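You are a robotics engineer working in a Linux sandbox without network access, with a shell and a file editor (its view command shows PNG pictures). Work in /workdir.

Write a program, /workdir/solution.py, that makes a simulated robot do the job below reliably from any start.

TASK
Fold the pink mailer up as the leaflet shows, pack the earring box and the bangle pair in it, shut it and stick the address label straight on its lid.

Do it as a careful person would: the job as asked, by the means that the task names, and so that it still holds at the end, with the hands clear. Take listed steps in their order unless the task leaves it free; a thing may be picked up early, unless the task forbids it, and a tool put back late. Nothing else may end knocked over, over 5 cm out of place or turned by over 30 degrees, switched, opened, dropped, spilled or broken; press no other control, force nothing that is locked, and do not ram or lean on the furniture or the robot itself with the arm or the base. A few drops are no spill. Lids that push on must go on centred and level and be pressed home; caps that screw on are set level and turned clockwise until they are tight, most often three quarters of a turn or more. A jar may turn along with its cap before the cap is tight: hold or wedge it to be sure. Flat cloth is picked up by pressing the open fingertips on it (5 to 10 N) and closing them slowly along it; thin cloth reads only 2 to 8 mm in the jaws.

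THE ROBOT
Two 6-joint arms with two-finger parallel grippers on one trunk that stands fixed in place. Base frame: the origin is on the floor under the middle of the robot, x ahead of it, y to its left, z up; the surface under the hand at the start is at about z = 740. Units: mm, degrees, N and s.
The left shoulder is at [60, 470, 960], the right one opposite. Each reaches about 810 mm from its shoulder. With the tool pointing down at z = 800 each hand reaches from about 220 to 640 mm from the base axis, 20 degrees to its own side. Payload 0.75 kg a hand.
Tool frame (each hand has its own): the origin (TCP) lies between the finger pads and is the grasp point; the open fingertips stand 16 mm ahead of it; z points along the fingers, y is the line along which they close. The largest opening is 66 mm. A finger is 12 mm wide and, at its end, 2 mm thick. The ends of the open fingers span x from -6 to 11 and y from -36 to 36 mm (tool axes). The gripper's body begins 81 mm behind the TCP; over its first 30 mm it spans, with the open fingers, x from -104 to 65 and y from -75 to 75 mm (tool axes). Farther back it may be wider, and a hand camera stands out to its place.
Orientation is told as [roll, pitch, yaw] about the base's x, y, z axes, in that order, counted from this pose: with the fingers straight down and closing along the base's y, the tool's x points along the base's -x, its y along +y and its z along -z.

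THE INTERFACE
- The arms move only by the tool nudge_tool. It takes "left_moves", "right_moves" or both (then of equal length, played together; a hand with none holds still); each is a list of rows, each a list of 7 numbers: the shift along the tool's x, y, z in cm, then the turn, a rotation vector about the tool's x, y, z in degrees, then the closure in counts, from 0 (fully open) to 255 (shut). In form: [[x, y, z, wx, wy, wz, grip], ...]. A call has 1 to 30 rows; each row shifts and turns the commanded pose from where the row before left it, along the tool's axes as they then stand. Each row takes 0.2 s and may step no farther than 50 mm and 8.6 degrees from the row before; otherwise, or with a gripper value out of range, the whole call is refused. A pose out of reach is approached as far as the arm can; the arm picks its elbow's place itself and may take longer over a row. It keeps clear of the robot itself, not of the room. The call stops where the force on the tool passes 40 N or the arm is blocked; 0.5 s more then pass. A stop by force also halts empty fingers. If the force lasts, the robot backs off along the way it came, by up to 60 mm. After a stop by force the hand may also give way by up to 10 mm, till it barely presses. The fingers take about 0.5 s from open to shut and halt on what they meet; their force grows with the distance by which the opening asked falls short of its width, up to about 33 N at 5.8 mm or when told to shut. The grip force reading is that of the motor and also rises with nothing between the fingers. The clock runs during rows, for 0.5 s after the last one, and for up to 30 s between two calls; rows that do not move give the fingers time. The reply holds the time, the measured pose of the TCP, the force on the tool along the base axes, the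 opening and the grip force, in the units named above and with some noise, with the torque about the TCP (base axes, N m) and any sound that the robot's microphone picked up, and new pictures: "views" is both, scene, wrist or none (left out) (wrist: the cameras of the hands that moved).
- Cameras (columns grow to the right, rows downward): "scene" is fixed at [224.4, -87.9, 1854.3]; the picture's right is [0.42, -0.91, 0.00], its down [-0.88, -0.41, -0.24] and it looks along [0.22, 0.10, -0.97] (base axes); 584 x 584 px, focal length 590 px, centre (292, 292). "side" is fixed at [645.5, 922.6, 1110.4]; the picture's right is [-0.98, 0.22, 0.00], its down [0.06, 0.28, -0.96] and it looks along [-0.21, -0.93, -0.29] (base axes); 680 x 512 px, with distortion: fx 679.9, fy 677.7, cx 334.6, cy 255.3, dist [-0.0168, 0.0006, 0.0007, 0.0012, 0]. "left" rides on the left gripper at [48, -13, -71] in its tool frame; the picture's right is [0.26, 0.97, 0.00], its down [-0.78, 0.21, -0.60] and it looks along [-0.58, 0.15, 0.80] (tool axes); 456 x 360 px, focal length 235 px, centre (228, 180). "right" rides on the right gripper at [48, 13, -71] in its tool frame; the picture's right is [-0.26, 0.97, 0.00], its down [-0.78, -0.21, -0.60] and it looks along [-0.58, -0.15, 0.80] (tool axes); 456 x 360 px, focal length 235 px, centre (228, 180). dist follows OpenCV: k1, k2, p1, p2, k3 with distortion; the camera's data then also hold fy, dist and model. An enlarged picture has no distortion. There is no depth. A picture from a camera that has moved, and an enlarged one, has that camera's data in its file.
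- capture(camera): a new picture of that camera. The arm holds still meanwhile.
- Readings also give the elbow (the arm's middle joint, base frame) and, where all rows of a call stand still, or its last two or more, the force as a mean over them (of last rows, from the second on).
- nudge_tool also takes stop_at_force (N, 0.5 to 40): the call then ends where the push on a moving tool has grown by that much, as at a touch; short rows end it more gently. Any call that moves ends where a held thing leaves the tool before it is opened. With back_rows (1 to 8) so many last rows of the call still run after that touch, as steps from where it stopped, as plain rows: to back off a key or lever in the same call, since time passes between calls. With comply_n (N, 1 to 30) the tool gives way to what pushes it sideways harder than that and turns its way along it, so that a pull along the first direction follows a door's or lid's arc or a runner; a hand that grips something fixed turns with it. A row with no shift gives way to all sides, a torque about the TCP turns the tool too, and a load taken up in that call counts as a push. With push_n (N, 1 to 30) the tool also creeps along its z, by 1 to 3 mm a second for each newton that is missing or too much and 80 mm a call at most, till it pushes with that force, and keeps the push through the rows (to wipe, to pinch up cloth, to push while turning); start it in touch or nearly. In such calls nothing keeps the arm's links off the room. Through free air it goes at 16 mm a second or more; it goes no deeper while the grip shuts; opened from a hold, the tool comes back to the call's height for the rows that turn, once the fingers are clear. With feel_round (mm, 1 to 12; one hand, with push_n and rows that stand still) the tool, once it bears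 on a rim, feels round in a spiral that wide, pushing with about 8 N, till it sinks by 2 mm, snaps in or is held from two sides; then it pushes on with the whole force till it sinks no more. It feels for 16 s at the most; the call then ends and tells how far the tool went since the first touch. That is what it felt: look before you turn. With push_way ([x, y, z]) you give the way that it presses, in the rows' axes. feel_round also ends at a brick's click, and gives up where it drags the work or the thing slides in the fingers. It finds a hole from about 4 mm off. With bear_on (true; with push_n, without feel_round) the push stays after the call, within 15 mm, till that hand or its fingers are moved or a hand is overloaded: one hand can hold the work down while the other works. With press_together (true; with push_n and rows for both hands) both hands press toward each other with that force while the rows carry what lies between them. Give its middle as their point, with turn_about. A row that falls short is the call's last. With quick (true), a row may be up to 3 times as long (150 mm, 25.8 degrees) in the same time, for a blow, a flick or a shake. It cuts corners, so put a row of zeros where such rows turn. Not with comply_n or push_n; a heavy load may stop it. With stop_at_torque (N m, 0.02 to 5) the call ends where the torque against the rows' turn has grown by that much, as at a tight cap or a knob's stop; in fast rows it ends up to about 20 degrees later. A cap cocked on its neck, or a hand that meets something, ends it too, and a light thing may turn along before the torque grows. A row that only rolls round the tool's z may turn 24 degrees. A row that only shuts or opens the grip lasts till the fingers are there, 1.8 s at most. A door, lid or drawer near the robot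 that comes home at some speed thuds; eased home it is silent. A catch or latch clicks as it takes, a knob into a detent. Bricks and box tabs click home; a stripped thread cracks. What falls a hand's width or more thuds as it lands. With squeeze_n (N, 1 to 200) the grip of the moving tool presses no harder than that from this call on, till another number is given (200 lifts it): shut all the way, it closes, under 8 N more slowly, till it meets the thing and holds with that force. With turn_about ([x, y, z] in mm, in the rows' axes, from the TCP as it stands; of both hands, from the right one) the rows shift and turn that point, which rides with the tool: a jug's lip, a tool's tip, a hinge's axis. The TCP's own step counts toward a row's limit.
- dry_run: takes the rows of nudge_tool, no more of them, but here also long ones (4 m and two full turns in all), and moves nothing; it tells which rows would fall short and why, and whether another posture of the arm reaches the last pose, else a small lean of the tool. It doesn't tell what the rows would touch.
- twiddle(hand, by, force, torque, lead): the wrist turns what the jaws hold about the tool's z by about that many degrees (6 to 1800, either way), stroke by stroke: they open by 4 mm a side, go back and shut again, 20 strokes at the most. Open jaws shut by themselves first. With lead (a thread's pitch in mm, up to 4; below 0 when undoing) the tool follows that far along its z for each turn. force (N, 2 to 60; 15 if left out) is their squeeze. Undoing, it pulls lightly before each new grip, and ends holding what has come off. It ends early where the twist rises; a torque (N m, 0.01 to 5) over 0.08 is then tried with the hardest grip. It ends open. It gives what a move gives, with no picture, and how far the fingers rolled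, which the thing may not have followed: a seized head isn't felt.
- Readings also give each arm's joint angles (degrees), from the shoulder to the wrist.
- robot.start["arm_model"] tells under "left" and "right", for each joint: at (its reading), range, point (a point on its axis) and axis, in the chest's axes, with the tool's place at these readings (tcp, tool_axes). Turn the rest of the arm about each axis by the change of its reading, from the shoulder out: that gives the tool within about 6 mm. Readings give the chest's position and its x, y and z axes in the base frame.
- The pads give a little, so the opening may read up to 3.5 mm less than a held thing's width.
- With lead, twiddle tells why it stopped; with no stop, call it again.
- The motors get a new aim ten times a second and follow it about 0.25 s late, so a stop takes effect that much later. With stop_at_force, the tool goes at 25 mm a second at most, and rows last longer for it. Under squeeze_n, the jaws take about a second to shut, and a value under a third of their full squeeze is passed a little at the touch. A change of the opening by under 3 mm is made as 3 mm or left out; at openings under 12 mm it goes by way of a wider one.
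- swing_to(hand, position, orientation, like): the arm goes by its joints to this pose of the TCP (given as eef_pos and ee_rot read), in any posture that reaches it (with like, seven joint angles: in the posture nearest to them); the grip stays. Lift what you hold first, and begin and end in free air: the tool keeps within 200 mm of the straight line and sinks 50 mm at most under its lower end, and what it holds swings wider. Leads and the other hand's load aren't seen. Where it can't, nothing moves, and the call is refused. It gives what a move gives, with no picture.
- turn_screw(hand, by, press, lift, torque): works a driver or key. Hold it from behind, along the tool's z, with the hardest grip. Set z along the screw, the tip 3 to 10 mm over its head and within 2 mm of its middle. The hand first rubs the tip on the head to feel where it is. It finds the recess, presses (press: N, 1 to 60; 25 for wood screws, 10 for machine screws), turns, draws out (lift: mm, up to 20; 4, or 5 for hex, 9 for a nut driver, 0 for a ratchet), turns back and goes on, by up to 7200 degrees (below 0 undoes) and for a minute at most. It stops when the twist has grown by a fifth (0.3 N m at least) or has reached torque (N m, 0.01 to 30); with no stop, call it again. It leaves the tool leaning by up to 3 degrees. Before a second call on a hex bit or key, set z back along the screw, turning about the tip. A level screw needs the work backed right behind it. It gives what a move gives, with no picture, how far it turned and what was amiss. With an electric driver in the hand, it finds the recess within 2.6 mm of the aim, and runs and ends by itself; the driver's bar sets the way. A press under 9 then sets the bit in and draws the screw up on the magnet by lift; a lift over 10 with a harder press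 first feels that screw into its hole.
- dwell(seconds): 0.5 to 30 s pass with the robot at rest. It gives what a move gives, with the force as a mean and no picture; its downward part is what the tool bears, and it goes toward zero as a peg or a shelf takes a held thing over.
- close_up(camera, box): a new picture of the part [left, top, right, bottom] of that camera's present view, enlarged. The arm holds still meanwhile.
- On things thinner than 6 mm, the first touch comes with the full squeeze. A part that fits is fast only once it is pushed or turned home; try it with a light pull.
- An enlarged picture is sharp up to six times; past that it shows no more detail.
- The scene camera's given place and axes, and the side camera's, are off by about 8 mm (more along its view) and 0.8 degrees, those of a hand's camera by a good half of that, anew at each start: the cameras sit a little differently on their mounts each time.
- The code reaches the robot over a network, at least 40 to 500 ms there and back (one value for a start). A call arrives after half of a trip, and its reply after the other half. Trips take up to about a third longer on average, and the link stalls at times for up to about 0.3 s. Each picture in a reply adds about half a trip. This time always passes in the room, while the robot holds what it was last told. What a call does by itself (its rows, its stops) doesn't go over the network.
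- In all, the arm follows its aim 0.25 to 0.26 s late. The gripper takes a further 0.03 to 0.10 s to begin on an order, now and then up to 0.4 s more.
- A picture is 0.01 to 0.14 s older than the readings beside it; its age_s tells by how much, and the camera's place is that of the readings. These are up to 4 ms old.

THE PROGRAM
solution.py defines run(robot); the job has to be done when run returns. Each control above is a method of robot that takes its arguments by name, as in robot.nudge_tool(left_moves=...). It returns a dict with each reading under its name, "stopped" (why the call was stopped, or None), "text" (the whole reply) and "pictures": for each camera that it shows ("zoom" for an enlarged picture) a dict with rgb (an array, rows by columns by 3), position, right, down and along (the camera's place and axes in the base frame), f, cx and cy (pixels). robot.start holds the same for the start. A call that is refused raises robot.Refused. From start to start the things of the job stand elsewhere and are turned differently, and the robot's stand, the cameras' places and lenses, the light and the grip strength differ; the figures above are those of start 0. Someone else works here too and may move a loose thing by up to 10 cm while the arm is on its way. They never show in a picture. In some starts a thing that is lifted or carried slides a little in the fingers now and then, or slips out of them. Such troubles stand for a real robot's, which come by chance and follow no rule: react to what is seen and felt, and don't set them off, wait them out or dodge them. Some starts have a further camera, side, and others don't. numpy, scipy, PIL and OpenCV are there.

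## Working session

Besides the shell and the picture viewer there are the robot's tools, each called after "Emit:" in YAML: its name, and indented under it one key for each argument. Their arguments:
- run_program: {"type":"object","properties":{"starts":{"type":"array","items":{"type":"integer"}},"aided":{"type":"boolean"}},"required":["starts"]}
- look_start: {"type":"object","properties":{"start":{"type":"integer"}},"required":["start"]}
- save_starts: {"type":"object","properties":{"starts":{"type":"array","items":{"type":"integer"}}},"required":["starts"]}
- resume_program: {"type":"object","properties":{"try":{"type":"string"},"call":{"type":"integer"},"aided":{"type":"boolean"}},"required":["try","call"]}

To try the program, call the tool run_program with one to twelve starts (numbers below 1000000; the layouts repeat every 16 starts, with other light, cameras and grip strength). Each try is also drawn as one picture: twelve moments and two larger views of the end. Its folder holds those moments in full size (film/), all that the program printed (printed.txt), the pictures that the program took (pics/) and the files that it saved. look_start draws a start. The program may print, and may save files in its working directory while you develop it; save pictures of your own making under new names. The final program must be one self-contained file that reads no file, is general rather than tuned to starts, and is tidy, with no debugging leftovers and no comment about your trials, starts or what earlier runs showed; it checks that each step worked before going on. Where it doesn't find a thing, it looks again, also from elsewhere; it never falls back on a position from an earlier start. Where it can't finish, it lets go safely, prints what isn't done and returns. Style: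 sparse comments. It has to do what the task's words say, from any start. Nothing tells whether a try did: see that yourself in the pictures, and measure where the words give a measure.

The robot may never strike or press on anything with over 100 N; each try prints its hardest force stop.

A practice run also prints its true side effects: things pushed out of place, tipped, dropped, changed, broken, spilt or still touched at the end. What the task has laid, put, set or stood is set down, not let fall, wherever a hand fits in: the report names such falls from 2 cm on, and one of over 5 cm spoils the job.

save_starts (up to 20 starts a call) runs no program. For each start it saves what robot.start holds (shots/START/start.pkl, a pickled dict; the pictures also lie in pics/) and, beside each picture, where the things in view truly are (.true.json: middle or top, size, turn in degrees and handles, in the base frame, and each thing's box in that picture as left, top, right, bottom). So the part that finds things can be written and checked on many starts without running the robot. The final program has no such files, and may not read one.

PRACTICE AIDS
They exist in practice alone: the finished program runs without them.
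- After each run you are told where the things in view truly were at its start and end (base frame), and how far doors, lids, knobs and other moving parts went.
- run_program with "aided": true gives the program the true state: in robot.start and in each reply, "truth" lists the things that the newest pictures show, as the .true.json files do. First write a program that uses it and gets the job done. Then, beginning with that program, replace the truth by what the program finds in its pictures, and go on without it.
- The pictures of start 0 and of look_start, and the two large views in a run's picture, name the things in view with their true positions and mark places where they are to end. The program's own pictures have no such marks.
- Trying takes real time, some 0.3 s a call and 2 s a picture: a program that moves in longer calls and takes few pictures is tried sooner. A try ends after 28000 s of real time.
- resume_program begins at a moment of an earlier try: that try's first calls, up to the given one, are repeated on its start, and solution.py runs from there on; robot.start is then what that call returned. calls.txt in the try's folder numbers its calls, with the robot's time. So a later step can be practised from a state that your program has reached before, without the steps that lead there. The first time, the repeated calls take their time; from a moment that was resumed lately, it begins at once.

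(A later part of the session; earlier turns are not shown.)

```bash
cd /workdir && ls && wc -l src/*.py && cat src/a_core.py
```

```text
a.png
build.py
dev.py
geo.py
kin.py
lay.py
lib0.py
mock.py
mont.py
off.py
old
pics
rect.py
runs
shots
show.sh
solution.py
src
start0
t1.py
t2.py
t3.py
t4.py
t5.py
t6.py
t7.py
t_find.py
vis0.py
x
  360 src/a_core.py
  314 src/b_mailer.py
  441 src/d_job.py
 1115 total
"""Fold the pink mailer, pack it, shut it and label it."""
import itertools
from collections import namedtuple

import cv2
import numpy as np
from scipy.optimize import least_squares
from scipy.spatial.transform import Rotation

TABLE = 740.0
CARD = 2.9
TIP = np.array([3.5, 0.0, 16.0])
OPEN = 66.0
X, Y, Z = np.eye(3)

Pose = namedtuple("Pose", "p R gap")


class Trouble(Exception):
    """A step that could not be done."""


def turn(vector):
    return Rotation.from_rotvec(np.array(vector, float), degrees=True).as_matrix()


def turn_of(matrix):
    return Rotation.from_matrix(matrix).as_rotvec(degrees=True)


def spin(axis, degrees):
    c, s = cosd(degrees), sind(degrees)
    x, y, z = axis
    cross = np.array([[0, -z, y], [z, 0, -x], [-y, x, 0]])
    return c * np.eye(3) + s * cross + (1 - c) * np.outer(axis, axis)


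def cosd(degrees):
    return np.cos(np.radians(degrees))


def sind(degrees):
    return np.sin(np.radians(degrees))


def atand(y, x):
    return np.degrees(np.arctan2(y, x))


def wrap(degrees, period=360):
    return (degrees + period / 2) % period - period / 2


def norm(v):
    return float(np.linalg.norm(v))


def unit(v):
    return np.asarray(v, float) / norm(v)


def axes(z, x):
    """Tool axes with the fingers along z and the tool's x as near to x as can be."""
    z = unit(z)
    x = unit(np.asarray(x, float) - z * np.dot(x, z))
    return np.column_stack([x, np.cross(z, x), z])


DOWN = axes(-Z, -X)


def blend(a, b, t):
    return Pose(a.p + t * (b.p - a.p), a.R @ turn(t * turn_of(a.R.T @ b.R)), a.gap + t * (b.gap - a.gap))


def shifted(pose, by):
    return pose._replace(p=pose.p + by)


# ---------------------------------------------------------------- the arms

class Arm:
    """Kinematics, calibration and friction of one arm. Poses are those of the fingertips' middle."""

    LOW = np.array([-175, -104, 2, -175, -105, -175])
    HIGH = np.array([175, 70, 178, 175, 126, 175])
    SOFT = np.array([0.65, 0.25, 0.27, 0.6, 0.5, 4.5])
    UPPER, FORE, HAND = np.array([60.0, 0, 300]), 300.0, 199.75

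    def __init__(self, name, start):
        self.name = name
        self.side = 1 if name == "left" else -1
        self.shoulder = np.array(start["arm_model"][name]["point"][1]) + np.round(start["chest position"])
        self.offset = np.zeros(6)
        self.give = np.array([0, 0.108, 0.12, 0.8, 0.5, 0] if self.side > 0 else [0, 0.131, 0.06, 0.8, 0.85, 0])
        self.read(start)
        p, R = self.forward(self.q)
        camera = Camera.of(start["pictures"][name])
        self.mount = R.T @ camera.R, R.T @ (camera.p - p)
        self.restart(self.q)

    def chain(self, q):
        """TCP, tool axes, and each joint's point and axis."""
        R = spin(Z, -self.side * q[0])
        hinge = R[:, 1]
        R = R @ spin(Y, q[1])
        elbow = self.shoulder + R @ self.UPPER
        R = R @ spin(Y, q[2])
        fore = R[:, 2]
        wrist = elbow + self.FORE * fore
        R = R @ spin(Z, -self.side * q[3])
        pitch = R[:, 1]
        R = R @ spin(Y, q[4]) @ spin(Z, -self.side * q[5])
        points = np.array([self.shoulder, self.shoulder, elbow, wrist, wrist, wrist])
        ways = np.array([-self.side * Z, hinge, hinge, -self.side * fore, pitch, -self.side * R[:, 2]])
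        return wrist + self.HAND * R[:, 2], R, points, ways

    def forward(self, q):
        return self.chain(q)[:2]

    def wrist_to(self, point):
        """The first three joints' angles that bring the wrist to this point."""
        d = point - self.shoulder
        upper, reach = norm(self.UPPER), norm(d)
        if not 60 < reach < upper + self.FORE - 2:
            raise Trouble(f"out of the {self.name} arm's reach")
        kink = atand(self.UPPER[0], self.UPPER[2])
        bend = np.degrees(np.arccos((reach ** 2 - upper ** 2 - self.FORE ** 2) / (2 * upper * self.FORE)))
        lift = atand(np.hypot(d[0], d[1]), d[2]) - atand(self.FORE * sind(bend), upper + self.FORE * cosd(bend))
        return [-self.side * atand(d[1], d[0]), lift - kink, bend + kink]

    def solve(self, p, R, branch):
        """Joint angles for a pose of the TCP, with the wrist bent to the side that the branch's sign tells."""
        arm = self.wrist_to(p - self.HAND * R[:, 2])
        W = (spin(Z, -self.side * arm[0]) @ spin(Y, arm[1] + arm[2])).T @ R
        roll, twist = -self.side * atand(W[1, 2], W[0, 2]), -self.side * atand(W[2, 1], -W[2, 0])
        pitch = atand(np.hypot(W[0, 2], W[1, 2]), W[2, 2])
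        return np.array(arm + ([roll, pitch, twist] if branch > 0 else [wrap(roll + 180), -pitch, wrap(twist + 180)]))

    def joints(self, pose, branch=None):
        """The readings at which the fingertips truly stand at a pose; at a joint's limit the hand's turn gives a little."""
        q = self.solve(pose.p - pose.R @ TIP, pose.R, branch or self.q_goal[4]) - self.offset
        if self.slack(q) < -8:
            raise Trouble(f"beyond the {self.name} arm's joint limits")
        for _ in range(6 if self.slack(q) < 2 else 0):
            q = np.clip(q, self.LOW + 2, self.HIGH - 2)
            R = self.pose_at(q, 0).R
            q[:3] = self.wrist_to(pose.p - R @ (TIP + self.HAND * Z)) - self.offset[:3]
        return q

    def slack(self, q):
        return np.minimum(q - self.LOW, self.HIGH - q).min()

    def branch_for(self, poses):
        """The wrist's branch on which the hand can pass through these poses, the present one if it will do."""
        def margin(branch):
            q = np.array([self.solve(pose.p - pose.R @ TIP, pose.R, branch) for pose in poses]) - self.offset
            return self.slack(np.unwrap(q, period=360, axis=0))

        present = np.sign(self.q_goal[4])
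        return present if margin(present) > min(25, margin(-present)) else -present

    def pose_at(self, q, gap):
        p, R = self.forward(q + self.offset)
        return Pose(p + R @ TIP, R, gap)

    def read(self, reply):
        R = Rotation.from_euler("xyz", reply[self.name + "_ee_rot"], degrees=True).as_matrix() @ DOWN
        rough = np.delete(reply[self.name + "_joint angles"], 2)
        fine = self.solve(np.array(reply[self.name + "_eef_pos"]), R, rough[4])
        self.q = (rough + fine) / 2 if abs(fine - rough).max() < 1 else rough
        self.width = reply[self.name + "_width"]
        self.force = np.array(reply[self.name + "_contact_force"])

    @property
    def here(self):
        return self.pose_at(self.q, self.width)

    @property
    def miss(self):
        return self.here.p - self.goal.p

    def restart(self, q_aim):
        self.aim = self.forward(q_aim)
        self.q_goal = self.q.copy()
        self.goal = self.pose_at(self.q, self.width)
        self.lean = np.zeros(6)
        self.trim = np.zeros(6)

    def weight(self, q):
        """Each joint's torque from the arm's own weight, N m."""
        _, R, points, ways = self.chain(q)
        shoulder, elbow, wrist = points[1:4]
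        fore = (wrist - elbow) / self.FORE
        parts = [(0.8, shoulder + 0.72 * (elbow - shoulder), 1), (0.79, elbow + 106 * fore, 2),
                 (0.32, elbow + 251 * fore, 3), (0.41, wrist + 47 * R[:, 2], 4), (0.7, wrist + R @ [-20, 0, 111], 5)]
        torque = np.zeros(6)
        for mass, centre, last in parts:
            lever = centre - points
            torque[:last + 1] += (9.81e-3 * mass * (ways[:, 1] * lever[:, 0] - ways[:, 0] * lever[:, 1]))[:last + 1]
        return torque

    def command(self, q):
        """The motors' aim that brings the joints to q against weight and friction."""
        self.lean = np.clip(self.lean + (q - self.q_goal) / 0.12, -1, 1)
        self.q_goal = q
        load = self.weight(q)
        friction = np.array([0.29, 0.25 + 0.046 * abs(load[1]), 0.4, 0.15, 0.12, 0.24])
        return np.clip(q - self.give * load + self.lean * friction + self.trim, self.LOW + 0.5, self.HIGH - 0.5)

    def pressing(self, pose, force):
        """The pose to aim at for the fingertips to stay at `pose` and push with this force."""
        q = self.joints(pose)
        *_, points, ways = self.chain(q + self.offset)
        torque = (ways * np.cross((pose.p - points) / 1000, force)).sum(1)
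        return self.pose_at(q + self.SOFT * torque, pose.gap)

    def row(self, q, gap):
        p, R = self.forward(self.command(q))
        old_p, old_R = self.aim
        self.aim = p, R
        grip = int(round(255 * (1 - np.clip(gap, 0, OPEN) / OPEN)))
        return (old_R.T @ (p - old_p) / 10).tolist() + turn_of(old_R.T @ R).tolist() + [grip]

    def correct(self):
        """Take what the joints still lack into the next command."""
        lack = self.q_goal - self.q
        for j in np.flatnonzero(abs(lack) > [0.06, 0.06, 0.08, 0.15, 0.15, 0.3]):
            self.trim[j] = np.clip(self.trim[j] + 0.8 * lack[j], -1.2, 1.2)
            self.lean[j] = np.sign(lack[j])

    def camera(self, picture):
        p, R = self.forward(self.q + self.offset)
        return Camera.of(picture)._replace(R=R @ self.mount[0], p=p + R @ self.mount[1])


class Camera(namedtuple("Camera", "R p f centre rgb")):
    @classmethod
    def of(cls, picture):
        u, _, v = np.linalg.svd(np.column_stack([picture["right"], picture["down"], picture["along"]]))
        return cls(u @ v, np.array(picture["position"], float), picture["f"],
                   np.array([picture["cx"], picture["cy"]]), picture["rgb"])

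    def project(self, points):
        d = (points - self.p) @ self.R
        return self.centre + self.f * d[..., :2] / np.maximum(d[..., 2:], 1)

    def cast(self, pixels, z):
        """Where the rays through these pixels meet the level plane at z."""
        d = (np.asarray(pixels, float) - self.centre) / self.f
        d = np.concatenate([d, np.ones_like(d[..., :1])], -1) @ self.R.T
        return self.p + d * (z - self.p[2]) / d[..., 2:]

    def moved(self, x):
        return self._replace(R=turn(x[3:6]) @ self.R, p=self.p + x[:3])


class Rig:
    """Both arms and the cameras."""

    def __init__(self, robot):
        self.robot = robot
        self.left, self.right = self.arms = Arm("left", robot.start), Arm("right", robot.start)
        self.scene = Camera.of(robot.start["pictures"]["scene"])
        self.heard = ""

    def call(self, name, **arguments):
        reply = getattr(self.robot, name)(**arguments)
        self.heard += reply["text"]
        if "left_eef_pos" in reply:
            for arm in self.arms:
                arm.read(reply)
        return reply

    def swing(self, arm, q):
        """Go to these joint angles through free air; this also makes the arm's aim known again."""
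        p, R = arm.forward(q)
        angles = Rotation.from_matrix(R @ DOWN).as_euler("xyz", degrees=True)
        self.call("swing_to", hand=arm.name, position=p.tolist(), orientation=angles.tolist(),
                  like=np.insert(q, 2, 0).tolist())
        gap = arm.goal.gap
        arm.restart(q)
        arm.goal, arm.q_goal = arm.pose_at(q, gap), q

    def play(self, tracks, **options):
        """Run lists of (joints, gap), one entry for each row."""
        count = max(map(len, tracks.values()))
        for first in range(0, count, 30):
            rows = {}
            for arm, track in tracks.items():
                part = [track[min(i, len(track) - 1)] for i in range(first, min(first + 30, count))]
                rows[arm.name + "_moves"] = [arm.row(q, gap) for q, gap in part]
                arm.goal = arm.pose_at(*part[-1])
            reply = self.call("nudge_tool", views="none", **rows, **options)
            if reply["stopped"] or "out of reach" in reply["text"]:
                for arm in tracks:
                    gap = arm.goal.gap
                    arm.restart(arm.q - arm.give * arm.weight(arm.q))
                    arm.goal = arm.goal._replace(gap=gap)
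                raise Trouble(f"the arm was stopped: {reply['stopped']}")

    def move(self, ways, step=5.0, rest=0, **options):
        """Lead each arm through its poses, `step` mm a row; the arms pass their n-th poses together."""
        ways = {arm: [arm.goal] + ([way] if isinstance(way, Pose) else list(way)) for arm, way in ways.items()}
        tracks = {arm: [(arm.q_goal, arm.goal.gap)] for arm in ways}
        pace = min(1.5 + step / 3, 6.5)
        for k in range(1, max(map(len, ways.values()))):
            legs = {arm: (way[min(k - 1, len(way) - 1)], way[min(k, len(way) - 1)]) for arm, way in ways.items()}
            count = max(max(norm(b.p - a.p) / step, norm(turn_of(a.R.T @ b.R)) / pace,
                            abs(arm.joints(b) - tracks[arm][-1][0]).max() / (1.2 * pace), abs(b.gap - a.gap) / (3 * step))
                        for arm, (a, b) in legs.items())
            count = max(1, int(np.ceil(count - 0.05)))
            for arm, (a, b) in legs.items():
                for t in np.arange(1, count + 1) / count:
                    pose = blend(a, b, t)
                    q = arm.joints(pose)
                    if abs(q - tracks[arm][-1][0]).max() > 60:
                        raise Trouble(f"the {arm.name} wrist would have to flip")
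                    tracks[arm].append((q, pose.gap))
        self.play({arm: track[1:] + track[-1:] * rest for arm, track in tracks.items()}, **options)

    def travel(self, goals):
        """Take each arm through free air, by its joints, to these (joint angles, gap)."""
        def fits(count):
            for arm, (q, _) in goals.items():
                way = [arm.forward(at) for at in np.linspace(arm.q_goal, q, count + 1)]
                if any(norm(b[0] - a[0]) > 36 or norm(turn_of(a[1].T @ b[1])) > 7.2 for a, b in zip(way, way[1:])):
                    return False
            return True

        least = max(int(abs(q - arm.q_goal).max() / 9) + 1 for arm, (q, _) in goals.items())
        count = next(count for count in itertools.count(least) if fits(count))
        self.play({arm: [(at, gap) for at in np.linspace(arm.q_goal, q, count + 1)[1:]] for arm, (q, gap) in goals.items()})

    def settle(self, *arms, within=0.8, tries=3):
        """Work off what friction leaves between the fingertips and their goal, in free air."""
        for _ in range(tries):
            off = [arm for arm in arms if norm(arm.miss) > within]
            if not off:
                break
            for arm in off:
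                arm.correct()
            self.play({arm: [(arm.q_goal, arm.goal.gap)] * 2 for arm in off})

    def look(self, arm):
        self.play({arm: [(arm.q_goal, arm.goal.gap)]})
        return arm.camera(self.call("capture", camera=arm.name)["pictures"][arm.name])

    def overview(self, points=None):
        """A picture of the scene camera, enlarged to take in these points."""
        if points is None:
            picture = self.call("capture", camera="scene")["pictures"]["scene"]
        else:
            pixels = self.scene.project(np.asarray(points))
            size = np.array(self.scene.rgb.shape[1::-1])
            half = np.clip(np.ptp(pixels, axis=0).max() / 2, size.min() / 12, size.min() / 2)
            middle = np.clip((pixels.min(0) + pixels.max(0)) / 2, half, size - half)
            box = [int(v) for v in np.r_[middle - half, middle + half]]
            picture = self.call("close_up", camera="scene", box=box)["pictures"]["zoom"]
        return Camera.of(picture)._replace(R=self.scene.R, p=self.scene.p)
```

```bash
cd /workdir && cat src/d_job.py
```

```text
# ---------------------------------------------------------------- the hands at the mailer

LID = 99.7


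def ray(degrees):
    """The way that rises by this angle from the mailer's middle toward a hand's own side."""
    return np.array([cosd(degrees), 0, sind(degrees)])


def upright(degrees):
    """The way that rises by this angle from the mailer's back, over the top and to its front."""
    return np.array([0, cosd(degrees), sind(degrees)])


def slope(down, back=0):
    """The way of fingers that point in from their own side."""
    return np.array([-cosd(down) * cosd(back), cosd(down) * sind(back), -sind(down)])


def behind(pose, by):
    return shifted(pose, -by * pose.R[:, 2])


class Hand:
    """An arm at work on the mailer. Places are told in the mailer's axes, with x toward the arm's own side."""

    def __init__(self, job, arm):
        self.job, self.rig, self.arm = job, job.rig, arm
        self.s = -arm.side

    def way(self, vector):
        return self.job.mailer.R @ (np.array([self.s, 1, 1]) * vector)

    def pose(self, point, z, x, gap=0.0):
        return Pose(self.job.mailer.at([0, 0, 0]) + self.way(point), axes(self.way(z), self.way(x)), gap)

    def outer_pad(self, point, down, x, gap):
        return self.pose(point + gap / 2 * ray(down + 90), slope(down), x, gap)

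    def inner_pad(self, point, down, x, gap):
        return self.pose(point - gap / 2 * ray(down + 90), slope(down), x, gap)

    def off(self, pose, by):
        return shifted(pose, self.way(by))

    def pressing(self, pose, force):
        return self.arm.pressing(pose, self.way(force))

    def move(self, way, step=5.0, **options):
        self.rig.move({self.arm: way}, step=step, **options)

    def aside(self, q):
        """These joint angles with the wrist moved high beside the mailer."""
        return np.r_[self.arm.wrist_to([320, self.job.mailer.y - 420 * self.s, TABLE + 390]), q[3:]]

    def prepare(self, poses):
        """Turn the wrist, clear of the mailer, so that the hand can pass through these poses; gives the first's joints."""
        arm = self.arm
        q = arm.joints(poses[0], arm.branch_for(poses))
        flips = q[4] * arm.q_goal[4] < 0
        if flips or abs(q - arm.q_goal)[3:].max() > 75:
            if norm((arm.q_goal - self.aside(q))[:3]) > 15:
                self.rig.travel({arm: (self.aside(arm.q_goal), arm.goal.gap)})
            if flips:
                self.rig.swing(arm, self.aside(q))
            else:
                self.rig.travel({arm: (self.aside(q), poses[0].gap)})
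        return q

    def approach(self, *poses):
        self.rig.travel({self.arm: (self.prepare(poses), poses[0].gap)})

    def withdraw(self, back=50):
        if back:
            self.move(behind(self.arm.goal, back), 16)
        self.rig.travel({self.arm: (self.aside(self.arm.q_goal), self.arm.goal.gap)})

    def pinch(self, pose):
        """Shut the fingers; tells whether there is card between them."""
        self.move(pose._replace(gap=0), rest=2)
        return 0.8 < self.arm.width < 4.5

    def hold_flap(self, x, force):
        """Hold the blank down by its flat side flap."""
        down = self.pose([x, 0, 3], slope(88), -X)
        self.approach(shifted(down, 90 * Z))
        self.move(shifted(down, 6 * Z), 12)
        self.move([down, self.pressing(down, -force * Z)], 3)

    def front_grip(self, gap):
        return self.pose([35, -51.5, 42], slope(62), -X, gap)

    def hold_front(self, slide=0):
        """Hold the box by its front wall."""
        self.approach(shifted(self.front_grip(44), 70 * Z))
        self.move(self.front_grip(44), 12)
        self.rig.settle(self.arm)
        if not self.pinch(self.front_grip(0)):
            self.let_go()
            raise Trouble("the front wall was missed")
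        if slide:
            self.job.mailer = self.job.mailer.moved([0, slide, 0])
            self.move(self.front_grip(0), 10)
        self.move(self.pressing(self.front_grip(0), -10 * Z))

    def hold_side(self):
        """Hold the box down by the outer edge of its side wall, out of the lid's way."""
        down = self.pose([83, -16, 66.5], slope(60), -X, 48)
        self.approach(self.off(down, [25, 0, 45]))
        self.move(shifted(down, 5 * Z), 12)
        self.rig.settle(self.arm)
        self.move([down, self.pressing(down, -14 * Z)], 3)

    def let_go(self):
        here = self.arm.here._replace(gap=self.arm.goal.gap)
        loose = here._replace(gap=max(here.gap, 24))
        self.move([here, loose, self.off(loose, [20, 0, 60])], 10)
        self.withdraw(0)

    def pry(self, crease, length, x, top, then=()):
        """Catch a flat panel's edge with one fingertip and lift it till its crease gives."""
        def tip(out, up):
            return self.outer_pad(np.add(crease, [out, 0, up]), 75, x, OPEN)

        def lifting(angle, push, lift):
            pose = tip(length * cosd(angle), length * sind(angle) + 0.3)
            return self.pressing(pose, lift * ray(angle + 90) - push * ray(angle))

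        self.approach(tip(length + 5, 50), tip(length, 0), *then)
        self.move(tip(length + 5, 6), 12)
        self.rig.settle(self.arm)
        self.move([tip(length + 5, 0), self.pressing(tip(length + 5, 0.3), -6 * Z), lifting(0, 9, -6)]
                  + [lifting(angle, 6, min(angle / 6, 2.5)) for angle in np.linspace(0, top, 6)[1:]], 3)
        self.move([tip(length * cosd(top) + 14, length * sind(top) - 2), tip(length + 12, 0.75 * length)], 9)

    def ear_grip(self, end, angle, gap=0.0, out=14):
        """The grip on a wall's ear with the wall at this angle; end is 1 for the back, -1 for the front."""
        up = np.array([0, end * cosd(angle), sind(angle)])
        hand = ray(46 - 16 * sind(angle) ** 2 if end > 0 else 47)
        point = [80, 51.5 * end, CARD / 2] + 32 * up + out * unit(hand - up * (hand @ up))
        return self.pose(point, -hand, -end * up, gap)

    def scoop_ear(self, end):
        """Lift the ear of a flat wall and slip a finger under it."""
        def tip(x, z, gap=30):
            return self.outer_pad(np.array([x, 83.5 * end, z]), 46, -Y, gap)

        roll = [self.ear_grip(end, angle) for angle in range(0, 170, 33)]
        self.pry([80, 78 * end, 0], 46.9, -Y, 48, roll if end < 0 else ())
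        self.move(tip(150, 55), 12)
        self.approach(tip(150, 55), *roll)
        self.move([tip(140, 24), tip(130, 4)], 10)
        self.rig.settle(self.arm)
        self.move([tip(113, 3), tip(108, 10, 26), self.ear_grip(end, 0, 12, 32), self.ear_grip(end, 0, 8, 15)])

    def raise_wall(self, end, start):
        """Fold a wall far over by its ear, so that it springs back to upright."""
        if start < 30:
            start = 0
            self.scoop_ear(end)
        else:
            self.approach(behind(self.ear_grip(end, start, 34), 70),
                          *[self.ear_grip(end, angle) for angle in np.linspace(start, 166, 4)])
            self.move(self.ear_grip(end, start, 34), 10)
        held = self.pinch(self.ear_grip(end, start))
        if held:
            def folding(angle):
                push = np.clip((angle - 100) / 10, 0, 5) * np.array([0, -end * sind(angle), cosd(angle)])
                return self.pressing(self.ear_grip(end, angle), push)

            for angle in np.linspace(start, 166, 13)[1:].reshape(3, -1):
                self.move([folding(a) for a in angle], 10)
            self.rig.call("dwell", seconds=15)
            self.move([self.ear_grip(end, a) for a in np.linspace(166, 95, 6)[1:]], 14)
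        self.move(self.arm.goal._replace(gap=18))
        self.withdraw(90)

    def fold_ear(self, end):
        """Push an ear round till it lies nearly on its wall, so that it springs back to square."""
        def pushing(angle, clear=0):
            table = BACK_EAR if end > 0 else FRONT_EAR
            down, back, z = (np.interp(angle, table[0], row) for row in table[1:])
            along = np.array([cosd(angle), -end * sind(angle), 0])
            face = np.array([sind(angle), end * cosd(angle), 0])
            tool = abs(face @ axes(slope(down, back), Y))
            clear += CARD / 2 + 5 * tool[0] + 2.4 * tool[1]
            return self.pose([80, 51.5 * end, z] + 36 * along + clear * face, slope(down, back), Y)

        angles = np.linspace(5, 160, 10)
        self.approach(behind(pushing(-12, 22), 55), *map(pushing, angles))
        self.move(pushing(-12, 22), 14)
        self.move([self.pressing(pushing(angle), -2.5 * np.array([sind(angle), end * cosd(angle), 0])) for angle in angles], 7)
        self.rig.call("dwell", seconds=4)
        self.job.peek("ear over", ("scene",))
        self.move([pushing(angle) for angle in np.linspace(158, 80, 5)[1:]], 12)
        self.move(behind(self.arm.goal, 55), 12)

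    def nudge_back_wall(self):
        """Push the back wall upright by the lid's wing."""
        def tip(x, y, z=125):
            return self.pose([x, y, z], slope(55), Y)

        self.approach(tip(175, 0, 150), tip(165, 115), tip(110, 48))
        self.move([tip(165, 115), tip(110, 115)], 16)
        self.move(tip(110, 48), 8)
        self.move([tip(110, 100), tip(175, 100)], 16)

    def lift_side(self):
        """Break a side flap's creases: the inner wall's by prying, the outer wall's by lifting."""
        def behind_flap(fold):
            return self.outer_pad(on_inner_wall(0, fold, 60) - 22 * ray(70), 70, Y, 30)

        def grip(rise):
            down = 70 + rise / 7.5
            return self.outer_pad(on_inner_wall(rise, down - rise, 38), down, Y, CARD)._replace(gap=0)

        self.pry([150, -22, 0], 62, Y, 60, [self.off(behind_flap(24), [14, 0, 45]), grip(0), grip(75)])
        self.move([self.off(behind_flap(24), [14, 0, 45]), self.off(behind_flap(24), [10, 0, 2])], 12)
        self.move([behind_flap(fold) for fold in (24, 40, 55, 70)], 7)
        held = self.pinch(grip(0))
        self.job.peek("side pinched")
        if held:
            self.move([grip(rise) for rise in (10, 20, 30, 40, 50, 60, 68, 75, 60)], 7)
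        loose = self.arm.goal._replace(gap=30)
        self.move([loose, self.off(loose, [25, 0, 45])], 9)
        return held

    def roll_side(self):
        """Push a loosened side flap up and roll it over the ears till its tab is home."""
        def pushing(rise, fold, down, gap=OPEN):
            point = on_inner_wall(rise, fold, 38) if fold > 30 else on_inner_wall(rise, fold, 60) - 22 * ray(97)
            return self.inner_pad(point - 2.4 * ray(down + 90), down, Y, gap)

        def drawing(fold, down, slack=0):
            point = on_inner_wall(90, fold, 38)
            return self.inner_pad(point, down, Y, (85.5 + slack - point[0]) / sind(down))

        def squeezing(z, gap):
            return self.pose([85.5 - max(gap, 11) / 2, -19, z], -Z, Y, gap)

        start = pushing(30, 20, 76, 36)
        self.approach(self.off(start, [18, 0, 75]), self.off(start, [14, 0, 0]), squeezing(12, 0))
        self.move(self.off(start, [14, 0, 0]), 14)
        self.move([start, pushing(50, 25, 74, 56), pushing(70, 27, 72)], 8)
        self.move([pushing(88, 35, 70), pushing(90, 55, 69), pushing(90, 75, 67), drawing(92, 66, 5), drawing(112, 68),
                   drawing(130, 73), drawing(146, 82), squeezing(26, 28), squeezing(13, 30)], 6)
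        self.job.peek("low", (self.arm.name,))
        self.job.mark("rolled" + self.arm.name[0])
        self.move(squeezing(13, 0), 3, rest=3)
        self.job.peek("squeezed", (self.arm.name,))
        width = self.arm.width
        self.move([squeezing(13, 11)._replace(gap=26), squeezing(95, 11)._replace(gap=26)], 12)
        self.withdraw(0)
        return width < 13

    def fold_wing(self):
        """Push the lid's wing round and press it nearly flat on the lid, so that it springs back to square."""
        hinge, rise = self.job.mailer.lid_hinge()
        inside = upright(rise + 90)

        def pushing(angle, clear=0, out=42):
            along, face = X * cosd(angle) + inside * sind(angle), X * sind(angle) - inside * cosd(angle)
            tip = 72.4 * X + hinge + 58 * upright(rise) + out * along + (CARD / 2 + 2.4 * max(cosd(angle), 0) + clear) * face
            gap = np.clip((tip - hinge) @ inside + 2 + (160 - angle) / 2.5, 8, OPEN) if angle > 90 else OPEN
            return self.pose(tip - gap / 2 * inside, slope(25), -X, gap)

        way = [pushing(angle) for angle in (5, 25, 45, 65, 85, 105, 125, 145)] + [pushing(168, out=34)]
        self.approach(behind(pushing(0, 20), 50), *way)
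        self.move(pushing(0, 20), 14)
        self.move(way[:5], 7)
        self.job.peek("wing 85", ("side",))
        self.move(way[5:], 6, rest=5)
        self.job.peek("wing flat", ("side",))
        self.move(way[-2:3:-1], 12)
        self.withdraw()

    def crease_tuck(self):
        """Fold the tuck flap over once by its side edge."""
        hinge, rise = self.job.mailer.lid_hinge()

        def grip(angle, gap=0):
            along = upright(rise + angle)
            return self.pose(57 * X + hinge + LID * upright(rise) + 30 * along, -X, -along, gap)

        way = [grip(angle) for angle in np.linspace(0, 120, 9)]
        self.approach(behind(grip(0, 40), 40), *way)
        self.move(grip(0, 40), 10)
        self.rig.settle(self.arm)
        held = self.pinch(grip(0))
        if held:
            self.move(way, 12)
            self.job.peek("tuck over", ("side",))
            self.move(way[-2:3:-1], 14)
        self.move(self.arm.goal._replace(gap=24))
        self.withdraw()
        return held

    def tuck_in(self):
        """With one finger on the lid and one on the tuck flap, lead the flap in behind the front wall."""
        hinge, start = self.job.mailer.lid_hinge()

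        def straddling(rise, fold, slack=0, clear=0):
            corner, top = hinge + LID * upright(rise), upright(rise - 90)
            tip = corner + 36 * upright(rise + fold) + (CARD / 2 + clear) * upright(rise + fold - 90)
            lean = np.clip((rise - 90) / 4, 0, 15)
            gap = (CARD / 2 + slack - (tip - corner) @ top) / (upright(lean) @ top)
            pose = self.pose(tip + gap / 2 * upright(lean), -cosd(68) * X - sind(68) * upright(lean + 90), -X, gap)
            return pose, upright(rise + fold + 90) * np.clip((fold - 55) / 12, 0, 5)

        first = straddling(start, 50, 8, 6)[0]
        closing = [straddling(rise, 116) for rise in np.linspace(start, 157, 8)]
        self.approach(shifted(first, 50 * Z), closing[-1][0])
        self.move(first, 12)
        self.move([self.pressing(*straddling(start, fold, slack)) for fold, slack in ((65, 8), (80, 7), (95, 4), (106, 1))], 5)
        self.job.peek("tuck bent", ("side",))
        self.move([self.pressing(*both) for both in closing[:6]], 6)
        self.job.peek("tuck near", ("side",))
        self.move([self.pressing(*both) for both in closing[6:]], 4)
        self.job.peek("tuck in", ("side",))
        loose = closing[-1][0]._replace(gap=OPEN)
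        self.move([loose, behind(loose, 50)], 10)
        self.job.peek("let go", ("side",))

    def press_lid(self):
        def tip(rise, up=0):
            return self.pose([15, 51.5, 64.5] + 85 * upright(rise) + (CARD / 2 + up) * Z, slope(75), -X)

        self.approach(tip(150, 20))
        self.move([tip(150), tip(165), tip(180), self.pressing(tip(180), -8 * Z)], 5)


# For an ear's angle: how steeply the fingers point down, how far to the back, and at what height they push.
BACK_EAR = [(15, 45, 75, 100, 125), (34, 34, 35, 38, 41), (4, 20, 24, 24, 24), (36, 36, 32, 24, 15)]
FRONT_EAR = [(-12, 40, 90, 125, 158), (65, 52, 45, 42, 40), (0, 0, -5, -12, -15), (32, 22, 16, 14, 14)]


def on_inner_wall(rise, fold, out):
    """A point on a side flap's last panel, with the outer wall risen and that panel folded by these angles."""
    top = max(min(fold / 4, 12), fold - 90)
    return ([83.3, -22, CARD / 2] + 62.9 * ray(rise) + 7 * ray(rise + top) + out * ray(rise + fold)
            + CARD / 2 * ray(rise + fold - 90))


# ---------------------------------------------------------------- the job

class Job:
    def __init__(self, rig):
        self.rig = rig
        self.left, self.right = self.hands = [Hand(self, arm) for arm in rig.arms]
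        self.mailer = None

    def parked(self, arm, gap=OPEN):
        return Pose(np.array([330.0, 400 * arm.side, 960]), DOWN, gap)

    def survey(self):
        """Find the blank, and calibrate the arms and cameras on it."""
        rig = self.rig
        for arm in rig.arms:
            rig.swing(arm, arm.joints(self.parked(arm)))
        scene = rig.overview()
        self.mailer = find_blank(scene)
        if self.mailer is None:
            raise Trouble("the flat mailer is not to be seen")
        sights = []
        for arm in rig.arms:
            s = arm.side
            for roll, pitch, yaw, height in [(0, 0, 0, 160), (30, 0, 60, 130), (0, 0, 60, 150), (0, -25, 0, 140),
                                             (0, 0, -60, 150), (30, 0, -30, 130), (40, 0, 0, 110)]:
                R = Rotation.from_euler("xyz", [-s * roll, pitch, -s * yaw], degrees=True).as_matrix() @ DOWN
                gaze = R @ arm.mount[0][:, 2]
                p = self.mailer.at([0, 25, height]) - 0.45 * height * (gaze / -gaze[2] + Z)
                try:
                    rig.travel({arm: (arm.joints(Pose(p, R, OPEN)), OPEN)})
                except Trouble:
                    continue
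                camera, count = locate_hand_camera(rig.look(arm), self.mailer)
                if count > 60:
                    sights.append((arm, arm.q, camera))
            rig.travel({arm: (arm.joints(self.parked(arm)), OPEN)})
        self.sights = sights
        self.mailer = calibrate(rig.arms, self.mailer, sights)
        rig.scene = locate_camera(scene, self.mailer, (16, 12, 8, 5, 3, 2), (8, 0.8))[0]

    def look(self, spans=None, reach=12.0):
        """Find the mailer again, and how far these creases stand folded."""
        corners = self.mailer.at([(x, y, z) for x in (-230, 230) for y, z in ((-130, 0), (100, 0), (60, 230))])
        if self.mailer.folds["back"] < 45:
            corners = np.vstack([corners, self.mailer.at([(-100, 290, 0), (100, 290, 0)])])
        self.mailer, fitting = locate_mailer(self.rig.overview(corners), self.mailer, spans, reach)
        self.seen(spans, fitting)
        return self.mailer.folds

    def lane(self, x, wish, left, right):
        """The y nearest to the wish where the mailer, at x, has this much room on either side for a hand."""
        def room(points, wide, band):
            return np.where(abs(points[:, 0] - x) < band, wide, 140 if self.mailer.folds["back"] < 45 else 0)

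        low = (self.feeder[:, 1] + room(self.feeder, right, right / 3)).max()
        high = min((self.board[:, 1] - room(self.board, left, 65)).min(),
                   (self.goods[:, 1] - room(self.goods, left + 70, 160)).min())
        return np.clip(wish, low, high) if low < high else (low + high) / 2

    def drag(self, x, y):
        """Slide the blank square to the robot, to this place, under two fingertips."""
        for _ in range(5):
            old = self.mailer
            by = np.array([x - old.x, y - old.y, wrap(-90 - old.yaw)])
            if abs(by[0]) < 8 and abs(by[1]) < 8 and abs(by[2]) < 3:
                return
            out, back = (75, np.clip(370 - (old.x + x) / 2, -20, 90)) if old.folds["back"] < 45 else (160, 0)

            def tips(share, z, force=0):
                place = old.moved(1.1 * share * by)
                poses = {self.rig.left: Pose(place.at([-out, back, z]), axes([0, -cosd(58), -sind(58)], -X), 0),
                         self.rig.right: Pose(place.at([out, back, z]), axes([0, cosd(85), -sind(85)], Y), 0)}
                return {arm: arm.pressing(pose, -force * Z) if force else pose for arm, pose in poses.items()}

            self.rig.travel({hand.arm: (hand.prepare([tips(0, 70)[hand.arm]]), 0) for hand in self.hands})
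            self.rig.move(tips(0, 8), step=12)
            self.rig.move(tips(0, 3, 4), step=3)
            way = [tips(share, 3, 4) for share in (0.25, 0.5, 0.75, 1)]
            self.rig.move({arm: [poses[arm] for poses in way] for arm in self.rig.arms}, step=8)
            self.mailer = old.moved(by)
            self.rig.move({arm: shifted(arm.here, 50 * Z)._replace(gap=0) for arm in self.rig.arms}, step=14)
            self.rig.travel({hand.arm: (hand.aside(hand.arm.q_goal), 0) for hand in self.hands})
            self.look(reach=30)
        raise Trouble("the blank does not slide into place")

    def raise_wall(self, name):
        end = 1 if name == "back" else -1
        self.right.hold_flap(192, 14)
        for _ in range(4):
            self.left.raise_wall(end, self.mailer.folds[name])
            self.mailer = self.mailer.folded({name: 88})
            if self.look({name: (0, 125)})[name] > 84:
                self.right.withdraw(110)
                return
        raise Trouble(f"the {name} wall does not stand up")
```

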